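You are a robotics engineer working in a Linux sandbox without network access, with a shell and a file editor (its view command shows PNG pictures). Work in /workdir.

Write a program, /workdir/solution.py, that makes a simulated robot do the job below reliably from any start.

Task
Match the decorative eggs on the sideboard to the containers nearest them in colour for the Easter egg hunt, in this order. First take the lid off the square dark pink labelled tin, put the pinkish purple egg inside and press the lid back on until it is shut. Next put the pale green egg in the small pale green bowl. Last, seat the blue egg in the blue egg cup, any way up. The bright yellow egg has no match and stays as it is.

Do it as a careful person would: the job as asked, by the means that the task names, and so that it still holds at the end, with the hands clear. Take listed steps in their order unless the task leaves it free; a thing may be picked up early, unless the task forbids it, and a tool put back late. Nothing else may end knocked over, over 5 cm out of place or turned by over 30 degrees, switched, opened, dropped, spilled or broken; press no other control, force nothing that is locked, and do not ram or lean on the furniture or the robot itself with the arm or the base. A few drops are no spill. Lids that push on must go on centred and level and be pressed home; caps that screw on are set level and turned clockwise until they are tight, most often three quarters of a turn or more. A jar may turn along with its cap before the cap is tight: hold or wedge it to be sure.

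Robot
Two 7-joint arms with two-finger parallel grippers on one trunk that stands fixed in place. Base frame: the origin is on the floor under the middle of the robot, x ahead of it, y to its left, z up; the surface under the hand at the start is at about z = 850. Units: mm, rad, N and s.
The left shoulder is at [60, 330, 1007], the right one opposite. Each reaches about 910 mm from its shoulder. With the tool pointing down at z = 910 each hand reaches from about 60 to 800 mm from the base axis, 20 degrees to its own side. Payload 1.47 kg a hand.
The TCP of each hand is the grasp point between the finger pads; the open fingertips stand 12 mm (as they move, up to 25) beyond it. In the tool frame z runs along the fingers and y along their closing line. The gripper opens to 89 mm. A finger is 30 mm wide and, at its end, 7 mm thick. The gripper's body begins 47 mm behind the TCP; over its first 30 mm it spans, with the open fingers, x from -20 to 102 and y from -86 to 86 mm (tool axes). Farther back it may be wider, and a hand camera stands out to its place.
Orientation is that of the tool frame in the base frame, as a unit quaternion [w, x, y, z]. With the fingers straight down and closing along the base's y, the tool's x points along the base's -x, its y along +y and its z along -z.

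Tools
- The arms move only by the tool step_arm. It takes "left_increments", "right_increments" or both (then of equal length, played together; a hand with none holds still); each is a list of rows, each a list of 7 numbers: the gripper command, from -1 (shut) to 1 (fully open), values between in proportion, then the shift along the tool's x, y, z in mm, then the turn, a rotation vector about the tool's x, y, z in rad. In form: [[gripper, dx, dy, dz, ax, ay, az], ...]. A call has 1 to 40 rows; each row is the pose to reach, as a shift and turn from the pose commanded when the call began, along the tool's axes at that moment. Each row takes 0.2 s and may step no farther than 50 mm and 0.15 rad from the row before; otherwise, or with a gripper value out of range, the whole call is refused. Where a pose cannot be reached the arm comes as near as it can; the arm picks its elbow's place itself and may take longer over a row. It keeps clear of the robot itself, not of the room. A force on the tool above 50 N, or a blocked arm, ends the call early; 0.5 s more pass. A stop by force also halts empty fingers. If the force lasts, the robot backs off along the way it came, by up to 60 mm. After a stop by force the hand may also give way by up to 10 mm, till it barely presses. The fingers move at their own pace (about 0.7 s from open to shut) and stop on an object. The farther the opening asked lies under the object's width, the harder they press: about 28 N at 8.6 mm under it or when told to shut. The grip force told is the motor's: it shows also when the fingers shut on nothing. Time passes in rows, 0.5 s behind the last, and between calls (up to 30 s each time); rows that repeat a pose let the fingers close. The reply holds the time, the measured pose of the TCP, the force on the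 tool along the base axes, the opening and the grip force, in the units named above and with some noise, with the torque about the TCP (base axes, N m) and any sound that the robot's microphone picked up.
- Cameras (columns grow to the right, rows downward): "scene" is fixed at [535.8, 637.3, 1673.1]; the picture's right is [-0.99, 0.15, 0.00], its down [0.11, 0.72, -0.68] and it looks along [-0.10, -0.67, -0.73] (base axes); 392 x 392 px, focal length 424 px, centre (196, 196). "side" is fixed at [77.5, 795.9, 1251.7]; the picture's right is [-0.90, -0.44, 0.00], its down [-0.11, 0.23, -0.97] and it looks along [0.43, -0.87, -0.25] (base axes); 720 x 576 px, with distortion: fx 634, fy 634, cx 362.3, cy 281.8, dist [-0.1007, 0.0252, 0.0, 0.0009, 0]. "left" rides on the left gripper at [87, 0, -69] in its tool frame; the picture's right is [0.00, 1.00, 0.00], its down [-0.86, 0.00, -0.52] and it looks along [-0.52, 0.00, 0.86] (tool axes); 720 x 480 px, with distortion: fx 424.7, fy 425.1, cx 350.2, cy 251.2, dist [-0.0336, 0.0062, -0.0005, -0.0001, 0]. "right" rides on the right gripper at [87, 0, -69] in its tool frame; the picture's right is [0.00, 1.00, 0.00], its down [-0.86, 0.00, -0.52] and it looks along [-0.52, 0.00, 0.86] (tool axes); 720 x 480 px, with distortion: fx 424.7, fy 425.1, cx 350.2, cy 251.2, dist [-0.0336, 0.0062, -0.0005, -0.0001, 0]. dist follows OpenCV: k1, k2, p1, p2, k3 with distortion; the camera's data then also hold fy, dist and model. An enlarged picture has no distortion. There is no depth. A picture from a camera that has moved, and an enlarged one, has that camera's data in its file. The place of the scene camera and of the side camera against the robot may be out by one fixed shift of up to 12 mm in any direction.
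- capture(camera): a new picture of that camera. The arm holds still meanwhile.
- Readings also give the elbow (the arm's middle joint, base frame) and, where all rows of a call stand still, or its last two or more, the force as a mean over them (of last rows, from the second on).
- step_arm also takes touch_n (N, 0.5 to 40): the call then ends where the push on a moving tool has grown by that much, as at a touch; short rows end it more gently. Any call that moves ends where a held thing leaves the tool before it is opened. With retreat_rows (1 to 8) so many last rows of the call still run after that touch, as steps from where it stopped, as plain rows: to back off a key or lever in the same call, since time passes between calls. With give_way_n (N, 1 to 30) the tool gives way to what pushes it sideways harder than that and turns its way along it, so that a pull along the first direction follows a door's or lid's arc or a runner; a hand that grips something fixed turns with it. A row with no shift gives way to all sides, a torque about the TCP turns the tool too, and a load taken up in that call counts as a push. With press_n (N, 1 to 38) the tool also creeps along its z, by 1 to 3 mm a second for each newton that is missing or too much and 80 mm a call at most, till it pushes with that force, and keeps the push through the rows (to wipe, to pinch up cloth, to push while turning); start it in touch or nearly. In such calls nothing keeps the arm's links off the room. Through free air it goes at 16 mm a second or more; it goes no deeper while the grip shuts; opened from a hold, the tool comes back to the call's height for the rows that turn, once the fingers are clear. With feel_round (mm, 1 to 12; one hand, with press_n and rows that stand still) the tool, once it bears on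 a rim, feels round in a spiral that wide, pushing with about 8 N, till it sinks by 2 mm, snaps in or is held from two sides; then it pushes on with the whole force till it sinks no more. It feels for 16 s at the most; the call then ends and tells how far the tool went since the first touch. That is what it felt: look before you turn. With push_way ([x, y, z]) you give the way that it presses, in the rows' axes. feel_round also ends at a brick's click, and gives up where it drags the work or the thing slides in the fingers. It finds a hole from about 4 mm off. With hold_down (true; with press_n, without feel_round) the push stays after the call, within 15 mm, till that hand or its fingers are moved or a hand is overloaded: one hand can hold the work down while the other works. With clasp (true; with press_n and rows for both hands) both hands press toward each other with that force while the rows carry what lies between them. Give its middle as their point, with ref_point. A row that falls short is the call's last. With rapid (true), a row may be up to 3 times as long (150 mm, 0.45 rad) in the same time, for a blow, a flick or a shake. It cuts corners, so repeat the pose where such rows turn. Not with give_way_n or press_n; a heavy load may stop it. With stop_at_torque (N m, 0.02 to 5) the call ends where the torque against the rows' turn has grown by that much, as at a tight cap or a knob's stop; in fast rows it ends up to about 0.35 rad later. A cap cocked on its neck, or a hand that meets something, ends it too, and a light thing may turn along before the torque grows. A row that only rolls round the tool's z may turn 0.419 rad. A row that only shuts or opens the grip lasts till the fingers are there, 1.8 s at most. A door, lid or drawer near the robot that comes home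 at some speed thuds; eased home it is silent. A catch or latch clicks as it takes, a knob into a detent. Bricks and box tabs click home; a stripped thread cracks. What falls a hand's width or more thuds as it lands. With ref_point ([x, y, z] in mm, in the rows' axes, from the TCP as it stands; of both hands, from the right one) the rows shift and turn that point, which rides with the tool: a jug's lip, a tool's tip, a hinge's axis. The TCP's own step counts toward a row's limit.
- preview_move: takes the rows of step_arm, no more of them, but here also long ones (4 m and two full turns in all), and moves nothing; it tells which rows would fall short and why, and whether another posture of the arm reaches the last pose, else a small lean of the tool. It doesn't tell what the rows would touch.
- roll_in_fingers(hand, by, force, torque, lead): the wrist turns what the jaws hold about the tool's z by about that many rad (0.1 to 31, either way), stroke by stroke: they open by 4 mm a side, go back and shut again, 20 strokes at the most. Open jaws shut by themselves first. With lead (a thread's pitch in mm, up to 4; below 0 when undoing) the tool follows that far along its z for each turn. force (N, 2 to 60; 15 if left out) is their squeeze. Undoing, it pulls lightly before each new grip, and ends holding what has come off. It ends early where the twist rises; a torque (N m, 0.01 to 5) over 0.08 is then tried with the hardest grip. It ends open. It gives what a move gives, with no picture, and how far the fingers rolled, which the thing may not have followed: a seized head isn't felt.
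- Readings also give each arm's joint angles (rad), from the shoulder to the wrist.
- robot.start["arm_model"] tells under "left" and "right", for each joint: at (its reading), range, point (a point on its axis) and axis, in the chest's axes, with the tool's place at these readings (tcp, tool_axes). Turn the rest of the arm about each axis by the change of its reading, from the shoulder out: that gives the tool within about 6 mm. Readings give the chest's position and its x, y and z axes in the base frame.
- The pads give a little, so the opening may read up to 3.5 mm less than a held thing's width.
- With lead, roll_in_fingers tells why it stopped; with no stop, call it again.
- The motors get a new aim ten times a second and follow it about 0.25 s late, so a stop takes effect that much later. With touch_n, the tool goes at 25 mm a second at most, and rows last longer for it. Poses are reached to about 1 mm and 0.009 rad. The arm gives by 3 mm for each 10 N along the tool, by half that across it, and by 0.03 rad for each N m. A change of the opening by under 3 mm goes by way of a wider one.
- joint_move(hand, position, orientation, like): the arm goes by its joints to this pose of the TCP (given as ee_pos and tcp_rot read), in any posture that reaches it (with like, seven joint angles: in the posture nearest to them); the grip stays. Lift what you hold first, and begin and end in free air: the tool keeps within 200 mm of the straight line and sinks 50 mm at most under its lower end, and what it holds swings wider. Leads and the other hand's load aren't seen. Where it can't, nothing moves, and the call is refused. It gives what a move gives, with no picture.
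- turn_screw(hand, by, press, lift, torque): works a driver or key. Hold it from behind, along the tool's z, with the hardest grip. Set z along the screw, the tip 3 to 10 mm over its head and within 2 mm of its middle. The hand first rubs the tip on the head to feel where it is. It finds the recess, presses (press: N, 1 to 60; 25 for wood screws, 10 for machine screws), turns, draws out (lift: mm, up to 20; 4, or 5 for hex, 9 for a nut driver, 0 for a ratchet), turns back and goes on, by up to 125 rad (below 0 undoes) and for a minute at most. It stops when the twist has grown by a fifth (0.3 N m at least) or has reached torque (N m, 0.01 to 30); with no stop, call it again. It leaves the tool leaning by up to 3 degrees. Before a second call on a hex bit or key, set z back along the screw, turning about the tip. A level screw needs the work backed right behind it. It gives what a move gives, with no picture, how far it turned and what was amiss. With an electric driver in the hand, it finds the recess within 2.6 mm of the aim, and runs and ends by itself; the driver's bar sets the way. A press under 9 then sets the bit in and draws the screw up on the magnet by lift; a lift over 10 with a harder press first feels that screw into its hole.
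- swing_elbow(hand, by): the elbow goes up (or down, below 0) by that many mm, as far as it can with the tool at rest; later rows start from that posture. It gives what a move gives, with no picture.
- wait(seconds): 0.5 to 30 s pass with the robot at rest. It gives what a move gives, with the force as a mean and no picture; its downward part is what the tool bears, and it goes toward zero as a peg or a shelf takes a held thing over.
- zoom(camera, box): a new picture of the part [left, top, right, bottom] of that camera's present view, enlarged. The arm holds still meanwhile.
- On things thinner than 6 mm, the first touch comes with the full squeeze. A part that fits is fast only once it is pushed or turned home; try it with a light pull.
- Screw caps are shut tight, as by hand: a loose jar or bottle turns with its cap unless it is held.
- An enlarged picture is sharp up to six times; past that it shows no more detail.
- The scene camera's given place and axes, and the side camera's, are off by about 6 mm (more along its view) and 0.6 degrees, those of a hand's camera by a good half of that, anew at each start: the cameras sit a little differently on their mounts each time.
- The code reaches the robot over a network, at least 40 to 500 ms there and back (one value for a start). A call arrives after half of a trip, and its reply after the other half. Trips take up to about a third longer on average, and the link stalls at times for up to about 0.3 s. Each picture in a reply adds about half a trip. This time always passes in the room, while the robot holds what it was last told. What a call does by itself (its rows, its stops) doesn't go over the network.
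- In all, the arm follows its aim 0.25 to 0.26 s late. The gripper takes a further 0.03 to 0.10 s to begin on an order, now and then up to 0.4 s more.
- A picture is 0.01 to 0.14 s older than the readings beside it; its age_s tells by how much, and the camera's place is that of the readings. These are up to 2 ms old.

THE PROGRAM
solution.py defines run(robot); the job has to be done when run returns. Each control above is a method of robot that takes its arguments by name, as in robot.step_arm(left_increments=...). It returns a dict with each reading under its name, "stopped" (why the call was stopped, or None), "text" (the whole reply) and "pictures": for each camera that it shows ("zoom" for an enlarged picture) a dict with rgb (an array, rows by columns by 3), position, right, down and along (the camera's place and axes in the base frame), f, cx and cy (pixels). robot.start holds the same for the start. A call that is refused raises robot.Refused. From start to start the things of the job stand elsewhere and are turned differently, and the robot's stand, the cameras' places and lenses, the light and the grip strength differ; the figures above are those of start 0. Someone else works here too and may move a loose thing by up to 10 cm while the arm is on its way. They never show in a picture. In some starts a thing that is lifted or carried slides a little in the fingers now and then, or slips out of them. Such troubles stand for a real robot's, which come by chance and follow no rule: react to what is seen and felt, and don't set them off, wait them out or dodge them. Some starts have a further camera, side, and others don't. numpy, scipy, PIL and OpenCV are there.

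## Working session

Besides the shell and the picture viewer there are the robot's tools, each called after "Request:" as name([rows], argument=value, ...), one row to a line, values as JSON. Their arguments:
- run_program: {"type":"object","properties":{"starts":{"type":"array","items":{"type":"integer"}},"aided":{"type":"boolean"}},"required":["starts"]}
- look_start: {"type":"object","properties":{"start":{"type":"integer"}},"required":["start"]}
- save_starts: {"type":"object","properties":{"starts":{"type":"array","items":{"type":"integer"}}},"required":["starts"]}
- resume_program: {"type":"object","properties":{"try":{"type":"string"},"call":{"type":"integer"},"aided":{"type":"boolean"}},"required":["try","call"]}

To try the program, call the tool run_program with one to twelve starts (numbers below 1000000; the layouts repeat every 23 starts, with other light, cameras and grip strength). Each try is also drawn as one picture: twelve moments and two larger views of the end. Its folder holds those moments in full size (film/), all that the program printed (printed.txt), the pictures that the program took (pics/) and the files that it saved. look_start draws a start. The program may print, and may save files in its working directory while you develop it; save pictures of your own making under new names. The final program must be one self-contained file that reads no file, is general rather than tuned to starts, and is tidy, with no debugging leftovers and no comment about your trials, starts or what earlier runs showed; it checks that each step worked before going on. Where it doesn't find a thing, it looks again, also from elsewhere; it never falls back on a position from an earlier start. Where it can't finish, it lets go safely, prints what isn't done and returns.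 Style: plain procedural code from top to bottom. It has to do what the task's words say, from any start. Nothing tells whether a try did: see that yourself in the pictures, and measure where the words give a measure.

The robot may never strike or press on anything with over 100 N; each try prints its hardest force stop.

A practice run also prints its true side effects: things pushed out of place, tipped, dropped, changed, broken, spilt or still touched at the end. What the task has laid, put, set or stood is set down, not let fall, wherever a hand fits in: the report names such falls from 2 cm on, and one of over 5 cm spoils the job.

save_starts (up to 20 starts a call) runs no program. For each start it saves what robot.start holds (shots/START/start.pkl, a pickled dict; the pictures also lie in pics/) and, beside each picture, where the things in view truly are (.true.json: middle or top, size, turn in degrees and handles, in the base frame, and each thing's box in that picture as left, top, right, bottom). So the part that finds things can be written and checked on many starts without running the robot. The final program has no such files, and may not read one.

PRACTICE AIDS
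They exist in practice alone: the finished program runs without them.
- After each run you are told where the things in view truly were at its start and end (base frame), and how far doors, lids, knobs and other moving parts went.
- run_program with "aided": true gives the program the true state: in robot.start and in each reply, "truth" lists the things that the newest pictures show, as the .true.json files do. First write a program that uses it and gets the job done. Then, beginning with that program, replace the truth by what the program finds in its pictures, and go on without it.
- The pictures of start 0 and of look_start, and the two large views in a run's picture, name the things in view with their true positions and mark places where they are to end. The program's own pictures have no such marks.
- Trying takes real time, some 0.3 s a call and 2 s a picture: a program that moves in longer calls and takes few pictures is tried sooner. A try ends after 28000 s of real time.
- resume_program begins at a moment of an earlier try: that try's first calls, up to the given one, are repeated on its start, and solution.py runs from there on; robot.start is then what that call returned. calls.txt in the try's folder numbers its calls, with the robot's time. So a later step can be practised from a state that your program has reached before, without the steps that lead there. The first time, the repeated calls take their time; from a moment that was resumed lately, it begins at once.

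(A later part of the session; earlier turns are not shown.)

```bash
cd /workdir && sed -n 1,420p src/2_vision.py
```

```text
# ---------------------------------------------------------------- seeing

LENS = np.array([86.6, 0.0, -68.6])
LENS_AXES = np.array([[0, 1, 0], [-0.8563, 0, -0.5165], [-0.5165, 0, 0.8563]])
MOUNT_PLAY = np.array([3.0, 3.0, 6.0, 0.005, 0.005, 0.005])
# Outline edges of a finger, as (x, y beyond the pad, z from the tip): from, to, number of samples.
FINGER_EDGES = [((15, 2, -1.3), (15, 6, -1.3), 6), ((10, 0, -1.3), (-11, 0, -1.3), 16),
                ((-14.3, 0, -5), (-14.3, 0, -22), 12), ((15, 7.6, -2), (15, 7.6, -10), 8),
                ((9, 13.1, -15), (9, 13.1, -30), 10)]

# Tint and warmth of each thing, how far they range, and the share of the thing that shows them at the least.
COLOURS = {"wood": (0.36, 0.83, 0.14, 0.36, 1), "wall": (0.1, -0.04, 0.09, 0.18, 1),
           "lamp": (0.06, 0.42, 0.17, 0.4, 0.6), "teapot": (0.02, 0.25, 0.1, 0.28, 0.7),
           "bowl": (-0.08, 0.14, 0.11, 0.28, 0.7), "cup": (0.06, -1.1, 0.4, 0.8, 0.08),
           "shut tin": (0.78, 0.5, 0.28, 0.55, 0.5), "lid": (0.78, 0.5, 0.28, 0.55, 0.5),
           "open tin": (0.15, 0.15, 0.25, 0.4, 0.6), "pink": (0.38, 0.05, 0.17, 0.3, 0.7),
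           "blue": (0.04, -0.12, 0.11, 0.3, 0.7), "green": (-0.05, 0.36, 0.11, 0.33, 0.7),
           "yellow": (-0.63, 1.2, 0.3, 0.6, 0.7)}
SEEN, FOUND = 0.5, 0.66
EDGE = 0.3
GLARE = 235
OUTLINE_STEP = 2.5
TRIALS = chance.normal(size=(1000, 6)) * chance.uniform(0.3, 1.1, (1000, 1))
HANDLE_SWEEP = round_piece([(120, 50), (125, 115)])
BALL = egg_piece(2, 2)[::3]


def straighten(picture):
    """The picture without lens distortion, and its centre."""
    centre = np.array([picture["cx"], picture["cy"]]) - 0.5
    matrices = [np.array([[picture["f"], 0, centre[0]], [0, fy, centre[1]], [0, 0, 1]])
                for fy in (picture.get("fy", picture["f"]), picture["f"])]
    distortion = np.array(picture.get("dist", np.zeros(5)), float)
    return cv2.undistort(np.ascontiguousarray(picture["rgb"]), matrices[0], distortion, None, matrices[1]), centre


def fit_mount(picture, opening):
    """Shift and turn of a hand camera on its mount, from the fingers' edges; and how well they fit."""
    rgb, centre = straighten(picture)
    image = np.log(cv2.GaussianBlur(rgb.astype(np.float32), (0, 0), 1.0) + 15)
    slopes = [cv2.Sobel(image, -1, 1 - k, k, ksize=1) / 2 for k in (0, 1)]
    finger = np.vstack([np.linspace(a, b, n) for a, b, n in FINGER_EDGES]) + [0, opening / 2, fingertip(opening)]
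    along = np.vstack([np.tile(np.subtract(b, a), (n, 1)) for a, b, n in FINGER_EDGES])
    points = (np.vstack([finger, finger * [1, -1, 1]]) - LENS) @ LENS_AXES.T
    along = np.vstack([along, along * [1, -1, 1]]) @ LENS_AXES.T

    def pixels(local, mount):
        local = (local - mount[:3]) @ turn(mount[3:])
        return centre + picture["f"] * local[:, :2] / local[:, 2:]

    mount = np.zeros(6)
    normals = (pixels(points + 0.01 * along, mount) - pixels(points, mount))[:, ::-1] * [1, -1]
    normals /= np.linalg.norm(normals, axis=1, keepdims=True)

    def contrast(where):
        dx, dy = (cv2.remap(slope, where.astype(np.float32), None, cv2.INTER_LINEAR) for slope in slopes)
        return np.linalg.norm(dx * normals[:, :1] + dy * normals[:, 1:], axis=-1)

    across = np.arange(-10, 10.1, 0.6)
    shifts = np.array(list(itertools.product(np.arange(-22, 22.1, 1.25), across, across)))[:, ::-1]
    scores = []
    for part in np.array_split(shifts, 10):
        local = points - part[:, None]
        scores.extend(np.minimum(contrast(centre + picture["f"] * local[..., :2] / local[..., 2:]), 0.04).mean(1))
    mount[:3] = shifts[np.argmax(scores)]
    for reach in (4, 3, 2, 2):
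        now = pixels(points, mount)
        offsets = np.arange(-reach, reach + 0.01, 0.1)
        strength = contrast(now + offsets[:, None, None] * normals)
        errors = offsets[strength.argmax(0)]
        weights = np.minimum(strength.max(0) / 0.05, 1) / (1 + (3 * errors / reach) ** 2)
        jacobian = np.column_stack([((pixels(points, mount + step) - now) * normals).sum(1) / step.sum()
                                    for step in np.diag(MOUNT_PLAY / 100)])
        stiffness = jacobian.T @ (jacobian * weights[:, None]) + np.diag(MOUNT_PLAY ** -2)
        mount = mount + np.linalg.solve(stiffness, jacobian.T @ (weights * errors) - mount / MOUNT_PLAY ** 2)
    return mount, weights.reshape(2, -1).mean(1).min()


def project(view, points):
    local = (points - view["position"]) @ view["axes"].T
    return view["centre"] + view["f"] * local[..., :2] / np.maximum(local[..., 2:], 10.0)


def sample(image, pixels, outside=0):
    """Values of an image at a table of pixels."""
    return cv2.remap(image, pixels.astype(np.float32), None, cv2.INTER_LINEAR, borderValue=outside)


def cover(view, pieces, grow=0):
    """A mask of what these convex pieces cover in the picture, grown by a few pixels."""
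    mask = np.zeros(view["rgb"].shape[:2], np.uint8)
    for piece in pieces:
        piece = piece[(piece - view["position"]) @ view["axes"][2] > 10]
        if len(piece):
            hull = cv2.convexHull(np.round(project(view, piece) * 16).astype(np.int32))
            cv2.fillConvexPoly(mask, hull, 1, shift=4)
    return cv2.dilate(mask, np.ones((2 * grow + 1, 2 * grow + 1), np.uint8))


def sort_colours(rgb):
    """Tint and warmth of each pixel, which don't depend on how bright the light is."""
    red, green, blue = cv2.split(np.log(cv2.GaussianBlur(rgb.astype(np.float32), (0, 0), 1.0) + 4))
    return cv2.merge([red + 0.8 * blue - 1.8 * green, red - blue])


def colour_cast(rgb):
    """A camera's colour cast, from the wood of the sideboard."""
    colours = sort_colours(rgb)
    wood = colours[(colours[..., 0] > 0.18) & (colours[..., 0] < 0.58) & (colours[..., 1] > 0.55)]
    return (np.median(wood, axis=0) - COLOURS["wood"][:2]).astype(np.float32) if len(wood) > 5000 else 0


def likeness(colours, name):
    """How much colours are like those of a thing, from 0 to 1."""
    tint, warmth, tint_range, warmth_range, _ = COLOURS[name]
    distance = np.hypot((colours[..., 0] - tint) / tint_range, (colours[..., 1] - warmth) / warmth_range)
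    return np.clip(2.5 - 2 * distance, 0, 1).astype(np.float32)


def make_view(hand, picture):
    """A hand camera's picture, ready for measuring: true camera pose, edges, colours and what the robot hides."""
    rgb, centre = straighten(picture)
    mount, axes = arms[hand]["mount"], np.array([picture["right"], picture["down"], picture["along"]], float)
    view = {"hand": hand, "rgb": rgb, "centre": centre, "f": picture["f"],
            "colours": sort_colours(rgb) - arms[hand]["cast"],
            "position": picture["position"] + mount[:3] @ axes, "axes": turn(mount[3:]).T @ axes,
            "shades": np.log(cv2.GaussianBlur(rgb.astype(np.float32), (0, 0), 0.8) + 12)}
    view["wood"] = likeness(view["colours"], "wood")
    view["tool"] = picture["position"] - axes.T @ LENS_AXES @ LENS, axes.T @ LENS_AXES
    tip, pad = fingertip(arms[hand]["opening"]), arms[hand]["opening"] / 2
    boxes = [list(itertools.product((-16, 16), (side * (pad + near), side * (pad + far)), (tip - back, tip - front)))
             for side in (-1, 1) for near, far, back, front in ((0, 8, 42, 0), (5, 15, 42, 10), (2, 45, 60, 38))]
    other = other_hand(hand)
    centres, radii, _ = arm_balls(other, posture(other)[None], arms[other]["opening"])
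    balls = [centre + (radius + 5) * BALL for centre, radius in zip(centres[0], radii)]
    view["robot"] = cover(view, [view["tool"][0] + np.array(box) @ view["tool"][1].T for box in boxes] + balls, 3)
    view["robot"][(rgb == 0).all(-1)] = 1
    return view


def outline(view, name, pose, hidden):
    """Points along the part of a thing's outline that is in view, its normals there, and how much of it that is."""
    rings, pieces = [], pieces_at(name, pose)
    for piece in pieces + ([pose[0] + CREASES[name] @ pose[1].T] if name in CREASES else []):
        hull = cv2.convexHull(project(view, piece).astype(np.float32), returnPoints=False)[:, 0]
        rings.append(piece[np.append(hull, hull[0])])
    points, normals = [], []
    for ring in rings:
        legs = np.diff(project(view, ring), axis=0)
        lengths = np.append(0, np.cumsum(np.linalg.norm(legs, axis=1)))
        along = np.arange(0.1, min(lengths[-1], 20000), OUTLINE_STEP)
        points.append(np.column_stack([np.interp(along, lengths, column) for column in ring.T]))
        normals.append((legs[:, ::-1] * [1, -1] / np.diff(lengths)[:, None])[np.searchsorted(lengths, along) - 1])
    points, normals = np.vstack(points), np.vstack(normals)
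    pixels, outer = project(view, points), np.ones(len(points), bool)
    for ring in rings if len(pieces) > 1 else ():
        corners = project(view, ring)
        legs, spokes = np.diff(corners, axis=0), (pixels + 1.5 * normals)[:, None] - corners[:-1]
        outer &= (legs[:, 0] * spokes[..., 1] - legs[:, 1] * spokes[..., 0] < 0).any(1)
    ahead = (points - view["position"]) @ view["axes"][2] > 20
    visible = np.flatnonzero(outer & ahead & (sample(hidden, pixels[None], 1)[0] == 0)) if ahead.any() else []
    some = visible[::1 + len(visible) // 120]
    return points[some], normals[some], len(visible) / np.clip(outer.sum(), 1, 500 / OUTLINE_STEP)


def edge_profiles(view, pixels, normals, reach):
    """Along each normal, in half pixels: how much it looks as if a thing ended there."""
    lines = pixels[:, None] + np.arange(-2 * reach - 8, 2 * reach + 9)[:, None] / 2 * normals[:, None]
    shades = cv2.remap(view["shades"], lines.astype(np.float32), None, cv2.INTER_LINEAR, borderMode=cv2.BORDER_REPLICATE)
    wood = sample(view["wood"], lines)
    contrast = np.linalg.norm(shades[:, 11:-5] - shades[:, 5:-11], axis=-1) ** 2
    return contrast / (contrast + EDGE ** 2) * (0.6 + 0.4 * wood[:, 16:]) * (1 - 0.6 * wood[:, :-16])


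def fit(view, name, pose, freedoms, hidden, scales):
    """Move a thing within its freedoms (rows of shift and turn) till its outline lies on the picture's edges."""
    amounts = np.zeros(len(freedoms))
    for scale in scales:
        now = displaced(pose, amounts @ freedoms)
        points, normals, _ = outline(view, name, now, hidden)
        if len(points) < 8:
            break
        pixels = project(view, points)
        moves = freedoms[:, None, :3] + np.cross(freedoms[:, None, 3:], points - now[0])
        slopes = 100 * ((project(view, points + moves / 100) - pixels) * normals).sum(-1)
        reach = int(np.clip(2 * scale * np.linalg.norm(slopes, axis=0).max(), 3, 90))
        profiles = cv2.GaussianBlur(edge_profiles(view, pixels, normals, reach), (0, 1), reach / 6)
        steps = scale * TRIALS[:, :len(freedoms)]
        columns = np.clip(np.round(2 * (steps @ slopes + reach)).astype(int), 0, 4 * reach)
        scores = profiles[np.arange(len(points)), columns].mean(1) - 0.002 * scale * ((amounts + steps) ** 2).sum(1)
        amounts = amounts + steps[np.argsort(-scores)[:8]].mean(0)
    return displaced(pose, amounts @ freedoms)


def edge_support(view, name, pose, hidden):
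    """How well a thing's outline lies on edges (0 to 1), and the share of it that is in view."""
    points, normals, share = outline(view, name, pose, hidden)
    if len(points) < 8:
        return 0.0, 0.0
    play = (3.0 if name in ORNAMENTS else 0.8) * view["f"] / np.linalg.norm(pose[0] - view["position"])
    profiles = edge_profiles(view, project(view, points), normals, int(play + 0.9))
    return np.minimum(profiles.max(1) / 0.65, 1).mean() * 0.85 + 0.15 * profiles[:, profiles.shape[1] // 2].mean(), share


def colour_shares(view, name, pose, hidden):
    """How much of a thing's own colour shows in its place and how much wood; of a tin, at its top."""
    pieces = pieces_at(name, pose)
    if name in TINS:
        pieces = [pieces[0][pieces[0][:, 2] > pose[0][2] + TIN_HEIGHT]]
    colours = view["colours"][(cover(view, pieces) > hidden) & (view["rgb"].max(-1) < GLARE)][::3]
    if len(colours) < 25:
        return 0.0, 0.0
    # The cup is white inside, and at times only its inside shows.
    own = np.clip(likeness(colours, name).mean() / COLOURS[name][4], 0.7 * (name == "cup"), 1)
    return own, likeness(colours, "wood").mean()


def best_place(view, name, places, hidden, least_share):
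    """Fit a thing from each of these places on; the first has the benefit of the doubt. Gives support and place."""
    size = np.ptp(SHAPES[name][0][:, 0]) / 7
    freedoms = np.array([[size, 0, 0, 0, 0, 0], [0, size, 0, 0, 0, 0], [0, 0, 0, 0, 0, 0.2]])
    fits = []
    for k, place in enumerate(places):
        turns = name not in PROFILES and (name not in EGGS or place[4] > 1)
        pose = fit(view, name, pose_of(place), freedoms[:2 + turns], hidden, (1.2, 0.7, 0.3, 0.12, 0.06))
        support, share = edge_support(view, name, pose, hidden)
        yaw = np.arctan2(-pose[1][0, 1], pose[1][1, 1])
        fits.append((support * min(1, share / least_share) ** 2 + 0.01 * (k == 0), np.array([*pose[0], yaw, place[4]])))
    return max(fits, key=lambda entry: entry[0])


def match(view, name, places, hidden, least_share):
    """The place near these at which a thing matches the picture best, in outline and colour; and how well."""
    support, place = best_place(view, name, places, hidden, least_share)
    own, wood = colour_shares(view, name, pose_of(place), hidden)
    return support * own * np.clip(1.15 - 1.5 * wood, 0, 1), place


def likely_spots(view, name, hidden):
    """Where on the sideboard a thing may be, by colour alone."""
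    shape = np.vstack(pieces_at(name, pose_of(resting_places(name, 0, 0)[0])))
    shape = shape[shape[:, 2] < TABLE + 150]
    spacing = min(np.ptp(shape[:, 0]), 100) / 6
    xs = np.arange(link["wall"] - TABLE_DEPTH, link["wall"] - 10, spacing)
    ys = np.arange(-WORK_WIDTH / 2, WORK_WIDTH / 2, spacing)
    grid = np.stack(np.broadcast_arrays(xs[:, None], ys, 0), axis=-1)
    inner = 0.75 * shape[np.linspace(0, len(shape) - 1, 14).astype(int)] + 0.25 * shape.mean(0)
    evidence = (likeness(view["colours"], name) + 0.5 - 1.5 * view["wood"]) * (1 - hidden)
    evidence *= 0.5 + 0.5 * cover(view, [grid[::4, ::4].reshape(-1, 3) + TABLE * UP], 4)
    score = sum(sample(evidence, project(view, grid + point)) for point in inner) / len(inner)
    peaks = (score - 0.6 * cv2.blur(score, (13, 13))) * (score > 0.2)
    rows, columns = np.nonzero((peaks > 0.25) & (peaks == cv2.dilate(peaks, np.ones((7, 7)))))
    return [grid[rows[k], columns[k], :2] for k in np.argsort(-peaks[rows, columns])[:4]]


def load_pose(view):
    (position, rotation), (offset, axes) = view["tool"], arms[view["hand"]]["hold"]
    return position + rotation @ offset, rotation @ axes


def hidden_for(view, name):
    """What the robot, its load and the other things hide of a thing."""
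    pieces = [piece for other, place in things.items() if other not in forms(name)
              for piece in pieces_at(other, pose_of(place))]
    if "teapot" in things and name != "teapot":
        pieces.append(things["teapot"][:3] + HANDLE_SWEEP)
    if arms[view["hand"]]["load"]:
        pieces += pieces_at(arms[view["hand"]]["load"], load_pose(view))
    return view["robot"] | cover(view, pieces, 3)


def forms(name):
    return TINS if name in TINS else (name,)


def remember(name, place):
    for form in forms(name):
        things.pop(form, None)
        missing.pop(form, None)
    things[name] = place
    done.discard(name)


def may_stand(name):
    """Whether a thing can be on the sideboard in this form, after what has been done."""
    if name == "shut tin":
        return not holder("lid") and "lid" not in things
    if name == "open tin":
        return link["lid pulled"] and "lid" not in done
    return not holder(name) and (name != "lid" or "open tin" in things)


def lose(name):
    if name in things:
        missing[name] = things.pop(name)


def check_place(view, name, aimed_at):
    """Whether a view shows a thing where it was. A clear view, or one aimed at it, makes its place more exact."""
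    place, hidden = things[name], hidden_for(view, name)
    share = outline(view, name, pose_of(place), hidden)[2]
    if share < 0.15:
        return False
    places = [place, *resting_places(name, *place[:2])] if name in EGGS else [place]
    quality, fitted = match(view, name, places, hidden, 0.45)
    if quality < SEEN:
        if share > 0.5 and name not in ORNAMENTS and colour_shares(view, name, pose_of(place), hidden)[1] > 0.5:
            lose(name)
        return False
    telling = np.linalg.norm(place[:3] - view["position"]) < 550 or np.linalg.norm((fitted - place)[:2]) > 12
    if aimed_at or quality > FOUND and share > 0.7 and telling:
        things[name] = fitted
    return True


def recognise(view, target=None):
    """Bring the things' places up to date from a view. Gives the names of those that it shows."""
    seen = {name for name in list(things) if check_place(view, name, name == target)}
    for name in SHAPES:
        if may_stand(name) and not seen.intersection(forms(name)):
            hidden = hidden_for(view, name)
            finds = [match(view, name, resting_places(name, *spot), hidden, 0.4 if name == "lamp" else 0.7)
                     for spot in likely_spots(view, name, hidden)
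                     if all(np.linalg.norm(spot - things[form][:2]) < 140 for form in forms(name) if form in things)]
            quality, place = max(finds, key=lambda entry: entry[0], default=(0, None))
            if quality > FOUND:
                remember(name, place)
                seen.add(name)
    return seen


def egg_inside(view, name):
    """Whether a view shows an egg in its container."""
    home = things[HOMES[name]]
    body = pieces_at(HOMES[name], pose_of(home))[-1]
    mouth, hidden = body[body[:, 2] > body[:, 2].max() - 1], view["robot"]
    if HOMES[name] == "cup":
        places = [np.array([*home[:2], TABLE + CUP_HEIGHT - 6, 0, tilt]) for tilt in (0, np.pi)]
    else:
        hidden = hidden | cv2.dilate(1 - cover(view, [mouth]), np.ones((9, 9), np.uint8))
        spots = [home[:2]] + [home[:2] + 18 * heading(home[3] + k * np.pi / 3)[:2] for k in range(6)]
        places = [place + [0, 0, BOWL_FLOOR, 0, 0] for spot in spots for place in resting_places(name, *spot)[:5]]
    return match(view, name, places, hidden, 0.45)[0] > 0.42


def refit_load(view):
    """Follow a load that has slid or turned in the fingers; the simplest motion that explains the view is taken."""
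    hand, name = view["hand"], arms[view["hand"]]["load"]
    pose, hidden = load_pose(view), view["robot"] * (name == "lid")
    ways = np.kron(np.eye(2), view["tool"][1].T)[[0, 2, 4, 1, 3, 5]] * np.c_[[3, 6, 0.15, 1, 0.15, 0.15]]
    fits = [pose] + [fit(view, name, pose, ways[:count], hidden, (1.5, 0.8, 0.4, 0.2, 0.08))
                     for count in (1, 2, 6 if name in EGGS else 3)]
    # An egg slides out of the fingers, never into them.
    supports = [edge_support(view, name, each, hidden)[0] - doubt
                - (name in EGGS and (each[0] - pose[0]) @ view["tool"][1][:, 2] < -1.5)
                for each, doubt in zip(fits, (0.03, 0, 0.025, 0.07))]
    arms[hand]["hold"] = held_like(view["tool"], fits[np.argmax(supports)])


def find_wall(views):
    """The x at which the sideboard's wood ends at the wall, or None."""
    xs = np.arange(500.0, 1000.0, 2.0)
    points = np.stack(np.broadcast_arrays(xs[:, None], np.arange(-400.0, 400.0, 5.0), TABLE), axis=-1)
    votes = sum((sample(view["wood"], project(view, points - [10, 0, 0]))
                 * sample(likeness(view["colours"], "wall") * (1 - view["robot"]), project(view, points + [10, 0, 0]))).sum(1)
                for view in views)
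    return float(np.median(xs[votes > 0.7 * votes.max()])) if votes.max() >= 20 else None


def look(hand, target=None):
    """Take a picture with a hand's camera and learn from it where things are. Gives the view."""
    view = make_view(hand, link["robot"].capture(camera=hand)["pictures"][hand])
    if arms[hand]["load"] and not arms[hand]["way out"]:
        refit_load(view)
    view["seen"] = recognise(view, target)
    return view
```

```bash
cd /workdir && cat src/3_motion.py
```

```text
# ---------------------------------------------------------------- planning

# Room that each thing takes up, as upright prisms: half width, corner radius, bottom, top.
BULK = {"lamp": [(90, 90, 0, 220), (135, 135, 215, 320), (122, 122, 320, 425)],
        "teapot": [(75, 75, 0, 150), (130, 130, 0, 120)], "bowl": [(70, 70, 0, 46)], "cup": [(26, 26, 0, 62)],
        "shut tin": [(41, 15, 0, 116)], "open tin": [(37, 12, 0, 113)], "lid": [(41, 15, 0, 18)],
        **{name: [(26, 26, -20, 26)] for name in EGGS}}
# Balls that fill the hand (x, y, z in the tool frame, radius) and a finger (y beyond the pad, z from the tip).
HAND_BALLS = [(0, -30, -71, 26), (0, 0, -71, 26), (0, 30, -71, 26), (0, -20, -105, 37), (0, 20, -105, 37),
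              (0, -18, -138, 40), (0, 18, -138, 40), (-42, -12, -104, 22), (-42, 12, -104, 22),
              (91, 0, -82, 23), (66, 0, -101, 12), (0, 0, -175, 44)]
FINGER_BALLS = [(-11, 3.5, -4, 5), (11, 3.5, -4, 5), (-11, 3.5, -20, 5), (11, 3.5, -20, 5), (0, 6, -18, 8),
                (0, 6, -34, 10), (0, 11, -48, 9), (0, 24, -59, 10), (0, 36, -73, 11)]
UPPER_ARM = 65.0
# Balls that fill the arm: joint, way along its axis, joint and way along that axis too, radius.
ARM_BALLS = [(6, -60, 6, 0, 45), (6, -115, 6, 0, 45), (5, 0, 5, -35, 50), (5, 0, 5, 35, 50),
             (4, -70, 5, -30, 50), (4, -70, 5, 30, 50), (4, -140, 5, 0, 58), (4, -205, 5, 0, 52), (4, -270, 5, 0, 55),
             (4, -335, 5, 0, 55), (3, 0, 3, -40, UPPER_ARM), (3, 0, 3, 40, UPPER_ARM),
             (2, -60, 2, 0, UPPER_ARM), (2, -140, 2, 0, UPPER_ARM)]
FINGER_MARGIN, HAND_MARGIN, ARM_MARGIN = 4.0, 7.0, 15.0
AMPLE = 3.0                       # so many margins of room are all that a move needs
WRIST, STRETCH = 247.0, 735.0     # the wrist's way behind the TCP, and its greatest way from the shoulder
POSTS = [(60, 330, 1007, 90), (60, -330, 1007, 90), (-110, 0, 1600, 100)]   # the robot's own: x, y, top, radius
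WORK_WIDTH = 1300.0


def frame(azimuth, pitch):
    """Tool axes with the fingers towards the azimuth and pitched down (degrees); level, the camera is on top."""
    ahead, pitch = heading(azimuth), np.radians(pitch)
    x, z = ahead * np.sin(pitch) + UP * np.cos(pitch), ahead * np.cos(pitch) - UP * np.sin(pitch)
    return np.column_stack([x, np.cross(z, x), z])


def other_hand(hand):
    return HANDS[1 - HANDS.index(hand)]


def posture(hand):
    return np.array(link["readings"][hand + "_joint angles"], float)


def tool_pose(hand):
    w, x, y, z = link["readings"][hand + "_tcp_rot"]
    return np.array(link["readings"][hand + "_ee_pos"], float), Rotation.from_quat([x, y, z, w]).as_matrix()


def kinematics(hand, postures):
    """For rows of joint angles: the tool's positions and axes, and each joint's point and axis."""
    model = arms[hand]["model"]
    rotation, shift = np.tile(np.eye(3), (len(postures), 1, 1)), model["chest"]
    points, axes = [], []
    for point, axis, angles in zip(model["point"], model["axis"], (postures - model["at"]).T):
        points.append(rotation @ point + shift)
        axes.append(rotation @ axis)
        rotation = rotation @ turn(angles[:, None] * axis)
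        shift = points[-1] - rotation @ point
    return rotation @ model["tcp"] + shift, rotation @ model["tool_axes"].T, np.stack(points, 1), np.stack(axes, 1)


def solve(hand, postures, positions, rotations, rounds):
    """Follow tool poses with the least joint motion. Gives the postures and their ease (1 is just enough)."""
    for _ in range(rounds):
        position, rotation, points, axes = kinematics(hand, postures)
        error = np.hstack([(positions - position) / 300,
                           Rotation.from_matrix(rotations @ rotation.transpose(0, 2, 1)).as_rotvec()])
        jacobian = np.concatenate([np.cross(axes, position[:, None] - points) / 300, axes], axis=2)
        square = jacobian.transpose(0, 2, 1) @ jacobian
        step = (jacobian @ np.linalg.solve(square + 1e-3 * np.eye(6), error[..., None]))[..., 0]
        postures = postures + step / np.maximum(1, 2 * abs(step).max(1, keepdims=True))
    low, high = arms[hand]["model"]["range"].T
    ease = np.minimum(np.minimum(postures - low, high - postures).min(1) / 0.12,
                      np.sqrt(abs(np.linalg.eigvalsh(square)[:, 0])) / 0.08)
    return postures, np.where(np.linalg.norm(error, axis=1) < 0.005, ease, -1.0)


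def hand_balls(hand, positions, rotations, opening):
    """The hand and its load as balls: centres for each pose, radii and margins."""
    finger = np.array(FINGER_BALLS) + [0, opening / 2, fingertip(opening), 0]
    local = np.vstack([HAND_BALLS, finger, finger * [1, -1, 1, 1]])
    if arms[hand]["load"]:
        corners = SHAPES[arms[hand]["load"]][0][::5] @ arms[hand]["hold"][1].T + arms[hand]["hold"][0]
        local = np.vstack([local, np.column_stack([corners, np.full(len(corners), 4.0)])])
    margins = np.where(np.arange(len(local)) < len(HAND_BALLS), HAND_MARGIN, FINGER_MARGIN)
    return positions[:, None] + local[:, :3] @ rotations.transpose(0, 2, 1), local[:, 3], margins


def arm_balls(hand, postures, opening):
    """The whole arm as balls: centres for each posture, radii and margins."""
    positions, rotations, points, axes = kinematics(hand, postures)
    sense = arms[hand]["model"]["sense"]
    arm = [points[:, a] + way * sense[a] * axes[:, a] + aside * axes[:, b] for a, way, b, aside, _ in ARM_BALLS]
    centres, radii, margins = hand_balls(hand, positions, rotations, opening)
    return (np.hstack([centres, np.stack(arm, 1)]), np.append(radii, np.array(ARM_BALLS)[:, 4]),
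            np.append(margins, np.full(len(arm), ARM_MARGIN)))


def distance_to(name, place, points):
    """How far points are from the room that a thing takes up."""
    local = (points - place[:3]) @ turn(place[3] * UP)
    gaps = []
    for half, corner, bottom, top in BULK[name]:
        aside = np.linalg.norm(np.maximum(abs(local[..., :2]) - (half - corner), 0), axis=-1) - corner
        above = np.maximum(bottom - local[..., 2], local[..., 2] - top)
        gaps.append(np.hypot(np.maximum(aside, 0), np.maximum(above, 0)) + np.minimum(np.maximum(aside, above), 0))
    return np.min(gaps, axis=0)


def clearance(hand, balls, touching=(), partner=None):
    """Room round each set of balls, in margins (1 is just enough). The fingers may be at what they are touching.

    The other arm counts as it stands, or in all the postures given as partner.
    """
    centres, radii, margins = balls
    gaps = np.minimum(link["wall"] - centres[..., 0], WORK_WIDTH / 2 - abs(centres[..., 1]))
    around = [(name, distance_to(name, place, centres)) for name, place in {**missing, **things}.items()]
    for name, gap in around + [("table", centres[..., 2] - TABLE)]:
        gaps = np.minimum(gaps, gap + 1000 * (name in touching) * (margins == FINGER_MARGIN))
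    for x, y, top, radius in POSTS:
        gap = np.linalg.norm(np.minimum([x, y, top] - centres, [np.inf, np.inf, 0]), axis=-1) - radius
        gaps = np.minimum(gaps, gap + 1000 * (radii == UPPER_ARM))
    other = other_hand(hand)
    theirs, sizes, _ = arm_balls(other, posture(other)[None] if partner is None else partner, arms[other]["opening"])
    for their in theirs:
        gaps = np.minimum(gaps, (cdist(centres.reshape(-1, 3), their) - sizes).min(1).reshape(gaps.shape))
    return ((gaps - radii) / margins).min(1)


def follow(hand, postures, start, end, opening, touching, partner=None):
    """Simulate straight moves between poses. Gives the last postures and the least ease or clearance."""
    (positions, rotations), least = start, np.inf
    turns = Rotation.from_matrix(rotations.transpose(0, 2, 1) @ end[1]).as_rotvec()
    count = 2 + int(max(np.linalg.norm(end[0] - positions, axis=1).max() / 30, abs(turns).max() / 0.15))
    for share in np.linspace(0, 1, count):
        postures, ease = solve(hand, postures, positions + share * (end[0] - positions),
                               rotations @ turn(share * turns), 4)
        room = clearance(hand, arm_balls(hand, postures, opening), touching, partner)
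        least = np.minimum(least, np.minimum(ease, room))
    return postures, least


def rank(hand, options, opening, touching=(), partner=None):
    """Rank options (hover pose, end pose, cost), best first: index, hover posture, end posture, worth."""
    if not options:
        return []
    hovers, ends = ([np.array([option[k][part] for option in options]) for part in (0, 1)] for k in (0, 1))
    costs, model = np.array([option[2] for option in options]), arms[hand]["model"]
    room = np.minimum(*(clearance(hand, hand_balls(hand, *poses, opening), touching, partner) for poses in (hovers, ends)))
    stretch = np.linalg.norm(ends[0] - WRIST * ends[1][..., 2] - model["point"][0] - model["chest"], axis=1)
    room = np.minimum(room, (STRETCH - stretch) / 15)
    seeds = chance.uniform(-1, 1, (30, 7)) * [1.1, 0.8, 1.5, 0.7, 2.8, 1.4, 3]
    seeds = np.vstack([posture(hand), seeds + [0.7, 0, 0, 1.6, 0, 0.9, 0]])
    order = [k for k in np.argsort(costs - np.minimum(room, AMPLE)) if room[k] >= 1]
    ranked = []
    while order and not ranked:
        index, order = np.repeat(order[:40], len(seeds)), order[40:]
        goals = [part[index] for part in ends]
        postures = solve(hand, np.tile(seeds, (len(index) // len(seeds), 1)), *goals, 22)[0]
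        postures, ease = solve(hand, wrap(postures), *goals, 1)
        keep = (ease >= 1) & (abs(postures[:, 2]) < 2.2)
        if not keep.any():
            continue
        index, postures = index[keep], postures[keep]
        firsts, least = follow(hand, postures, [part[index] for part in ends], [part[index] for part in hovers],
                               opening, touching, partner)
        effort = 0.1 * np.linalg.norm(firsts - posture(hand), axis=1) + np.maximum(firsts[:, 0] - 1.8, 0)
        worth = np.minimum(least, AMPLE) - costs[index] - effort
        for k in np.argsort(-worth):
            alike = [abs(entry[1] - firsts[k]).max() < 1 for entry in ranked if entry[0] == index[k]]
            if least[k] >= 1 and len(alike) < 2 and not any(alike):
                ranked.append((index[k], firsts[k], postures[k], worth[k]))
    return ranked


def rank_with_sequel(ranked, sequel):
    """Rank anew by what can follow: the sequel of an entry gives the ranked options of the next move."""
    pairs = list(itertools.islice(((entry, after) for entry in ranked for after in sequel(entry)[:1]), 8))
    return sorted([(*entry[:3], entry[3] + after[3]) for entry, after in pairs], key=lambda entry: -entry[3])


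def route(hand, goal):
    """Postures that lead to the goal with room to spare, or None. A load is kept low."""
    here, opening, (low, high) = posture(hand), arms[hand]["opening"], arms[hand]["model"]["range"].T
    drift = [-60, 60 * SIDES[hand], 140]
    shares = np.clip(chance.uniform(-0.4, 1.4, (160, 1)), 0, 1)
    sizes = chance.uniform(0.1, 1, shares.shape)
    bases, ends = here + shares * (goal - here), kinematics(hand, np.array([here, goal]))[0]
    positions = ends[0] + shares * (ends[1] - ends[0]) + sizes * chance.normal(drift, 110, (len(shares), 3))
    nodes = solve(hand, bases, positions, kinematics(hand, bases)[1], 10)[0]
    nodes = np.clip(nodes + sizes ** 2 * chance.normal(0, 0.15, nodes.shape), low + 0.1, high - 0.1)
    nodes = np.vstack([here, goal, nodes[clearance(hand, arm_balls(hand, nodes, opening)) >= AMPLE]])
    heights = (kinematics(hand, nodes)[0][:, 2] - TABLE) / (200 if arms[hand]["load"] else 2000)
    costs = cdist(nodes, nodes, "chebyshev") + 0.5 + heights + heights[:, None]
    checked = set()
    while len(checked) < 500:
        distances, before = dijkstra(costs, indices=0, return_predecessors=True)
        if distances[1] > 1000:
            break
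        chain = [1]
        while chain[0]:
            chain.insert(0, before[chain[0]])
        fresh = [leg for leg in zip(chain, chain[1:]) if leg not in checked]
        if not fresh:
            return nodes[chain]
        for a, b in fresh:
            checked.update([(a, b), (b, a)])
            way = np.linspace(nodes[a], nodes[b], 4 + int(abs(nodes[a] - nodes[b]).max() / 0.03))
            room = clearance(hand, arm_balls(hand, way, opening))
            wanted = min(AMPLE + 1, room[0], room[-1])
            blocked = room.min() < min(2.0, 0.8 * wanted, wanted - 0.1)
            costs[a, b] = costs[b, a] = costs[a, b] + (1000 if blocked else max(0, wanted - room.min()))
    return None


# ---------------------------------------------------------------- moving

def note(reply, hand, aim):
    """Keep a move's readings and the pose now commanded; notice a load that has left the fingers."""
    link["readings"] = reply
    arms[hand]["aim"] = tool_pose(hand) if reply["stopped"] else aim
    for each in HANDS:
        load = arms[each]["load"]
        if load and reply[each + "_gripper_width"] < arms[each]["opening"] - 6:
            arms[each]["load"] = None
            raise Trouble(f"the {title(load)} has slipped out of the fingers")
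    return reply["stopped"]


def step(hand, rows, aim, **options):
    rows = [[arms[hand]["command"], *map(float, row)] for row in rows]
    return note(link["robot"].step_arm(**{hand + "_increments": rows}, **options), hand, aim)


def set_fingers(hand, opening):
    """Ask for an opening; gives the opening that the fingers reach."""
    arms[hand]["load"], arms[hand]["command"] = None, float(np.clip(2 * opening / OPEN - 1, -1, 1))
    step(hand, np.zeros((3, 6)), arms[hand]["aim"])
    arms[hand]["opening"] = link["readings"][hand + "_gripper_width"]
    return arms[hand]["opening"]


def burden(hand):
    """The weight that a hand bears."""
    step(hand, np.zeros((12, 6)), arms[hand]["aim"])
    return -link["readings"][hand + "_mean force"][2]


def glide(hand, position, rotation, pace=25.0, touch=None):
    """Move straight to a pose, easing in and out. Gives True where a touch ended the move early."""
    here, axes = arms[hand]["aim"]
    move = np.concatenate([axes.T @ (position - here), Rotation.from_matrix(axes.T @ rotation).as_rotvec()])
    count = int(np.clip(1.6 * max(np.linalg.norm(move[:3]) / pace, np.linalg.norm(move[3:]) / 0.12) + 1, 2, 38))
    shares = 0.5 - 0.5 * np.cos(np.pi * np.minimum(np.arange(1, count + 2) / count, 1))
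    if step(hand, shares[:, None] * move, (position, rotation), **({"touch_n": touch} if touch else {})):
        if touch:
            return True
        raise Trouble(f"the {hand} hand was stopped on its way")
    if np.linalg.norm(tool_pose(hand)[0] - position) > 5 + 0.4 * (touch or 0):
        raise Trouble(f"the {hand} hand fell short of its aim")
    return False


def shift(hand, offset, **options):
    position, rotation = arms[hand]["aim"]
    return glide(hand, position + offset, rotation, **options)


def withdraw(hand):
    """Take a hand back along the way by which it went in."""
    while arms[hand]["way out"]:
        glide(hand, *arms[hand]["way out"].pop())


def hop(hand, goal):
    """Go a short way by the joints; what they refuse is done in halves, and at last in a straight line."""
    position, rotation = (part[0] for part in kinematics(hand, goal[None])[:2])
    x, y, z, w = Rotation.from_matrix(rotation).as_quat().tolist()
    try:
        reply = link["robot"].joint_move(hand=hand, position=position.tolist(), orientation=[w, x, y, z],
                                         like=goal.tolist())
    except link["robot"].Refused:
        if abs(goal - posture(hand)).max() > 0.3:
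            hop(hand, (posture(hand) + goal) / 2)
            hop(hand, goal)
        else:
            glide(hand, position, rotation)
        return
    if note(reply, hand, (position, rotation)):
        raise Trouble(f"the {hand} hand was stopped on its way")


def go_along(hand, chain):
    """Follow a route. Gives False where the arm has strayed from it on the way."""
    for start, end in zip(chain, chain[1:]):
        stops = np.linspace(start, end, 2 + int(abs(end - start)[:6].max() / 0.7))
        for here, there in zip(stops, stops[1:]):
            if abs(posture(hand) - here).max() > 0.3:
                return False
            hop(hand, there)
    return True


def travel(hand, ranked):
    """Go to the hover posture of the best ranked option that has a route; gives the option's index."""
    for index, goal, _, _ in ranked[:6] * 2:
        chain = route(hand, goal)
        if chain is not None and go_along(hand, chain):
            return index
    raise NoWay(f"the {hand} arm has no free way")
```

```bash
cd /workdir && sed -n 1,330p src/4_task.py
```

```text
# ---------------------------------------------------------------- ways to look, grip and let go

def viewpoints(point, distance, elevations, azimuths):
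    """Options from which a hand camera looks at a point; the first elevation is the best."""
    options = []
    for elevation, azimuth in itertools.product(elevations, azimuths):
        rotation = frame(azimuth, elevation - 31)
        pose = point - rotation @ (LENS + distance * LENS_AXES[2]), rotation
        options.append((pose, pose, abs(elevation - elevations[0]) / 30))
    return options


def finger_drop(rotation, opening):
    """Height of the fingers' lowest corner over the TCP."""
    return fingertip(opening) * rotation[2, 2] - 15 * abs(rotation[2, 0]) - (opening / 2 + 10) * abs(rotation[2, 1])


def lid_grip_height(rotation):
    """Height of the TCP over the lid's lower edge, when the fingers end just short of that."""
    return 2 - finger_drop(rotation, LID_WIDTH)


def lid_grips(place, seat):
    options = []
    for k, pitch, draw in itertools.product(range(4), range(60, 121, 10), (0, 1)):
        rotation = frame(place[3] + k * np.pi / 2, pitch)
        position = place[:3] + (seat + lid_grip_height(rotation)) * UP
        hover = position + 65 * UP - 35 * draw * heading(place[3] + k * np.pi / 2)
        options.append(((hover, rotation), (position, rotation), abs(pitch - 90) / 40 + 0.3 * draw))
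    return options


def tin_holds(place, hand):
    """Options to hold the tin under its lid, from the hand's own side rather than from the far one."""
    options = []
    stances = (25, 20, 58), (15, 16, 60), (8, 16, 68), (35, 25, 52), (135, -30, 48), (145, -27, 58)
    for k, (pitch, short, height) in itertools.product(range(4), stances):
        azimuth = place[3] + k * np.pi / 2
        position, rotation = place[:3] - short * heading(azimuth) + height * UP, frame(azimuth, pitch)
        cost = 0.5 * (pitch > 90) + 6 * max(0, SIDES[hand] * rotation[1, 2])
        options.append(((position - 55 * rotation[:, 2], rotation), (position, rotation), cost))
    return options


def lid_releases(hold, place, seat=LID_SEAT):
    """Options that bring a lid, held like this, level and square onto the tin or the sideboard."""
    (offset, axes), options = hold, []
    for k in range(4):
        rotation = turn((place[3] + k * np.pi / 2) * UP) @ axes.T
        position = place[:3] + seat * UP - rotation @ offset
        # From a hover that is drawn back, the camera sees the tin's whole rim past the lid.
        lifts = [-rotation @ [40, 0, 95], -rotation @ [35, 0, 60], 50 * UP] if seat else [50 * UP]
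        options += [((position + lift, rotation), (position, rotation), cost) for cost, lift in enumerate(lifts)]
    return options


def egg_grips(name, place):
    width, lying = EGGS[name][0], place[4] > 1
    depth, best = {"pink": (7, 90), "green": (12, 75), "blue": (11, 115)}[name]
    options = []
    for k, pitch, roll in itertools.product(range(24), range(best % 10 + 20, 146, 10), (0, 0.25, -0.25)):
        askew = abs(np.sin(k * np.pi / 12)) * lying
        if name != "blue" or askew < 0.3:
            rotation = frame(place[3] + k * np.pi / 12, pitch) @ turn([roll, 0, 0])
            position = place[:3] - (fingertip(width) - depth) * rotation[:, 2]
            position[2] = max(position[2], TABLE + 3 - finger_drop(rotation, width))
            hover = position - 50 * rotation[:, 2] + 35 * UP
            options.append(((hover, rotation), (position, rotation), 2 * askew + abs(pitch - best) / 60 + 4 * abs(roll)))
    return options


def egg_releases(name, hold, home, place):
    """Options that leave an egg, held like this, in a container or on the sideboard."""
    (offset, axes), width, options = hold, EGGS[name][0], []
    if home == "open tin":
        # The fingers fit into the tin across its corners.
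        for k, pitch in itertools.product(range(4), (90, 82, 98, 75, 105)):
            rotation = frame(place[3] + np.pi / 4 + k * np.pi / 2, pitch)
            position = place[:3] + (TIN_HEIGHT - 20) * UP - (4 + abs(pitch - 90) / 3) * rotation[:, 2]
            options.append(((position - 85 * rotation[:, 2], rotation), (position, rotation), abs(pitch - 90) / 10))
        return options
    for k, pitch in itertools.product(range(24), range(15, 146, 10)):
        rotation = frame(k * np.pi / 12, pitch)
        centre, upright = rotation @ offset, (rotation @ axes)[2, 2]
        if home != "cup" and 40 < pitch < 120:
            bottom = (SHAPES[name][0] @ (rotation @ axes).T)[:, 2].min() + centre[2]
            height = BOWL_FLOOR * (home == "bowl") - min(bottom, finger_drop(rotation, width))
            lifts, cost = [80 * UP], abs(pitch - 75) / 60 + 4 * min(abs(upright), 1.1 - upright) * (home == "table")
        elif home == "cup" and abs(upright) > 0.95:
            # From a hover that is drawn back, the camera sees the cup past the egg.
            height = CUP_HEIGHT + 1 - finger_drop(rotation, width)
            lifts = [max(0, 40 + draw * rotation[2, 2]) * UP - draw * rotation[:, 2] for draw in (90, 55)]
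            cost = 20 * (1 - abs(upright)) + 0.3 * (upright > 0)
        else:
            continue
        position = place[:3] - centre * [1, 1, 0] + height * UP
        options += [((position + lift, rotation), (position, rotation), cost + k) for k, lift in enumerate(lifts)]
    return options


# ---------------------------------------------------------------- finding and reaching

def park(hand):
    """Take an empty hand out of the way, to where its camera overlooks the sideboard."""
    side = SIDES[hand]
    poses = [(np.array([x, side * y, TABLE + 420]), frame(np.pi + side * yaw, 90))
             for x, y, yaw in itertools.product((230, 190), (230, 300), (0, 0.3, -0.3))]
    if not arms[hand]["load"] and all(pose_gap(tool_pose(hand), pose) > 10 for pose in poses):
        options = [(pose, pose, 0.1 * k) for k, pose in enumerate(poses)]
        travel(hand, rank(hand, options, arms[hand]["opening"]))


def overview():
    for hand in HANDS:
        park(hand)
    for hand in HANDS:
        look(hand)


def inspect(point, distance, azimuths):
    """Look down at a point with the handier empty hand. Gives the view, or None where there is no room."""
    options = viewpoints(point, distance, (80, 65), azimuths)
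    ranks = {hand: rank(hand, options, arms[hand]["opening"]) for hand in HANDS if not arms[hand]["load"]}
    hand = best_hand(ranks)
    try:
        travel(hand, ranks[hand])
    except NoWay:
        return None
    return look(hand)


def best_hand(ranks):
    return max(ranks, key=lambda hand: ranks[hand][0][3] if ranks[hand] else -np.inf)


def known(name):
    return any(form in things for form in forms(name))


def search(names):
    """Look for missing things: from the parking places, then from closer by, all over the sideboard."""
    if all(map(known, names)):
        return
    near = min((tool_pose(hand)[0] for hand in HANDS), key=lambda position: position[2])
    overview()
    points = [np.array([link["wall"] - depth, y, TABLE]) for depth in (110, 330) for y in (-400, -200, 0, 200, 400)]
    for point in sorted(points, key=lambda point: np.linalg.norm(point - near)):
        if all(map(known, names)):
            break
        inspect(point, 350, np.arange(12) * np.pi / 6)
    for hand in HANDS:
        park(hand)


def require(*names):
    search(names)
    for name in names:
        if name not in things:
            raise Trouble(f"the {name if name in TINS else title(name)} is nowhere to be seen")


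def nearest_option(options, pose):
    """The option whose end is most like a pose, if it is much like it."""
    gaps = [pose_gap(end, pose) + 2 * cost for _, end, cost in options]
    best = options[np.argmin(gaps)] if options else None
    return best if best and pose_gap(best[1], pose) < 20 else None


def approach(hands, name, options_at, opening, goal=None, sequel=None):
    """Hover at a thing with the handier of these hands, and see it from there.

    Gives the hand and its end pose for where the thing is now. The sequel ranks the moves to the
    goal that can follow an option.
    """
    touching, blind = (name, "table"), []
    for _ in range(6):
        require(name, goal or name)
        options = [(hover, end, cost + 2 * sum(pose_gap(hover, pose) < 40 for pose in blind))
                   for hover, end, cost in options_at(things[name])]
        ranks = {hand: rank(hand, options, opening, touching) for hand in hands}
        if sequel:
            ranks = {hand: rank_with_sequel(ranks[hand], lambda entry: sequel(hand, options[entry[0]], entry))
                     for hand in hands}
        hand = best_hand(ranks)
        if not ranks[hand]:
            raise NoWay(f"there is no room for a hand at the {title(name)}")
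        if pose_gap(tool_pose(other_hand(hand)), options[ranks[hand][0][0]][0]) < 350:
            park(other_hand(hand))
        if not arms[hand]["load"] and abs(arms[hand]["opening"] - opening) > 2:
            set_fingers(hand, opening)
        hover, end, _ = options[travel(hand, ranks[hand])]
        if name not in look(hand, name)["seen"]:
            blind.append(hover)
            lose(name)
            continue
        fresh = nearest_option(options_at(things[name]), end)
        if fresh:
            way = [[part[None] for part in pose] for pose in (hover, fresh[1])]
            if follow(hand, posture(hand)[None], *way, opening, touching)[1] > 0.5:
                arms[hand]["way out"] = [hover]
                return hand, fresh[1]
    raise Trouble(f"the {title(name)} does not stay where it was seen")


def grasp(hand, name, least, most):
    """Shut the fingers on a thing and check its width."""
    if not least < set_fingers(hand, least - 10) < most:
        raise Trouble(f"the fingers missed the {title(name)}")


def take_hold(hand, name, place):
    """What the fingers have gripped, and so centred between them, becomes the hand's load."""
    offset, axes = held_like((tool_pose(hand)[0], arms[hand]["aim"][1]), pose_of(place))
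    arms[hand].update(load=name, hold=(offset * [1, 0, 1], axes))


def take_up(hand, name, place):
    """Lift what the fingers have gripped, and see how it sits in them."""
    take_hold(hand, name, place)
    withdraw(hand)
    look(hand)


def lay_down(hand):
    """Lay a hand's load on a free part of the sideboard near by."""
    name, hold, near = arms[hand]["load"], arms[hand]["hold"], tool_pose(hand)[0]
    spots = [np.array([x, y, TABLE]) for x in link["wall"] - TABLE_DEPTH + np.arange(85, 360, 30)
             for y in near[1] + np.arange(-300, 301, 30)]
    rooms = np.min([distance_to(other, place, np.array(spots) + 15 * UP) for other, place in things.items()], axis=0)
    costs = np.linalg.norm((spots - near)[:, :2], axis=1) / 100 + np.maximum(0, 120 - rooms) / 15
    options = []
    for k in [k for k in np.argsort(costs) if rooms[k] > 70][:40 if name == "lid" else 6]:
        if name == "lid":
            ways = [way for place in resting_places(name, *spots[k][:2])[::2] for way in lid_releases(hold, place, 0)]
        else:
            ways = egg_releases(name, hold, "table", spots[k])
        options += [(hover, end, cost + costs[k]) for hover, end, cost in ways]
    hover, end, _ = options[travel(hand, rank(hand, options, min(OPEN, arms[hand]["opening"] + 10), ("table",)))]
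    arms[hand]["way out"] = [hover]
    glide(hand, end[0] - 20 * UP, end[1], pace=4, touch=2)
    set_fingers(hand, min(OPEN, arms[hand]["opening"] + 10))
    withdraw(hand)
    look(hand)


# ---------------------------------------------------------------- the job

def close_on_lid(hand, position, rotation):
    if glide(hand, position, rotation, touch=4):
        raise Trouble("a finger came down on the lid")
    grasp(hand, "lid", LID_WIDTH - 5, LID_WIDTH + 3)


def grip_lid(name, seat, *sequel):
    """Grip the lid where it sits or lies. Gives the hand."""
    hand, end = approach(HANDS, name, lambda place: lid_grips(place, seat), OPEN, *sequel)
    arms[hand]["way out"].append((end[0] + 28 * UP, end[1]))
    glide(hand, *arms[hand]["way out"][-1])
    close_on_lid(hand, *end)
    return hand


def grip_tin(hand, hover, end):
    arms[hand]["way out"] = [hover]
    if glide(hand, *end, touch=4):
        raise Trouble("a finger met the tin")
    grasp(hand, "tin", TIN_WIDTH - 4, TIN_WIDTH + 3)


def lid_is_fast(hand):
    """Lift the gripped lid a little: a lid that is shut takes the tin along, which is then set down again."""
    glide(hand, tool_pose(hand)[0] + 7 * UP, arms[hand]["aim"][1], pace=2)
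    fast = burden(hand) > TIN_WEIGHT / 2
    if fast:
        shift(hand, -40 * UP, pace=2, touch=5)
    return fast


def keep_lid(hand):
    """The lid that a hand has gripped on the tin is loose, and so becomes its load."""
    remember("open tin", things["shut tin"])
    (position, rotation), place = tool_pose(hand), things["open tin"].copy()
    place[2] = position[2] - lid_grip_height(rotation)
    take_hold(hand, "lid", place)


def pull_lid_off():
    """One hand pulls the lid up while the other holds the tin down."""
    def holds_beside(hand, _, entry):
        partner = np.array([entry[2], 0.6 * entry[2] + 0.4 * entry[1]])
        return rank(other_hand(hand), tin_holds(things["shut tin"], other_hand(hand)), OPEN, ("shut tin",), partner)

    hand = grip_lid("shut tin", LID_SEAT, "shut tin", holds_beside)
    helper, (position, rotation) = other_hand(hand), tool_pose(hand)
    holds = tin_holds(things["shut tin"], helper)
    raised = solve(hand, posture(hand)[None], position + 28 * UP, rotation, 5)[0][0]
    set_fingers(helper, OPEN)
    ranked = rank(helper, holds, OPEN, ("shut tin",), np.array([posture(hand), raised]))
    grip_tin(helper, *holds[travel(helper, ranked)][:2])
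    link["lid pulled"] = True
    shift(hand, 22 * UP, pace=4)
    set_fingers(helper, OPEN)
    if link["readings"][hand + "_gripper_width"] < LID_WIDTH - 5 or lid_is_fast(hand):
        raise Trouble("the lid does not come off")
    keep_lid(hand)
    withdraw(helper)
    park(helper)
    withdraw(hand)
    look(hand)


def open_tin():
    if "pink" in done:
        return
    search(["shut tin"])
    if "open tin" not in things and not holder("lid"):
        pull_lid_off()
    if holder("lid"):
        lay_down(holder("lid"))
        overview()
    require("open tin")


def within_reach(name):
    """The worth of the best grip that each hand has on an egg, if it has one."""
    ranks = [rank(hand, egg_grips(name, things[name]), EGGS[name][0] + 24, (name, "table")) for hand in HANDS]
    return [ranked[0][3] for ranked in ranks if ranked]
```

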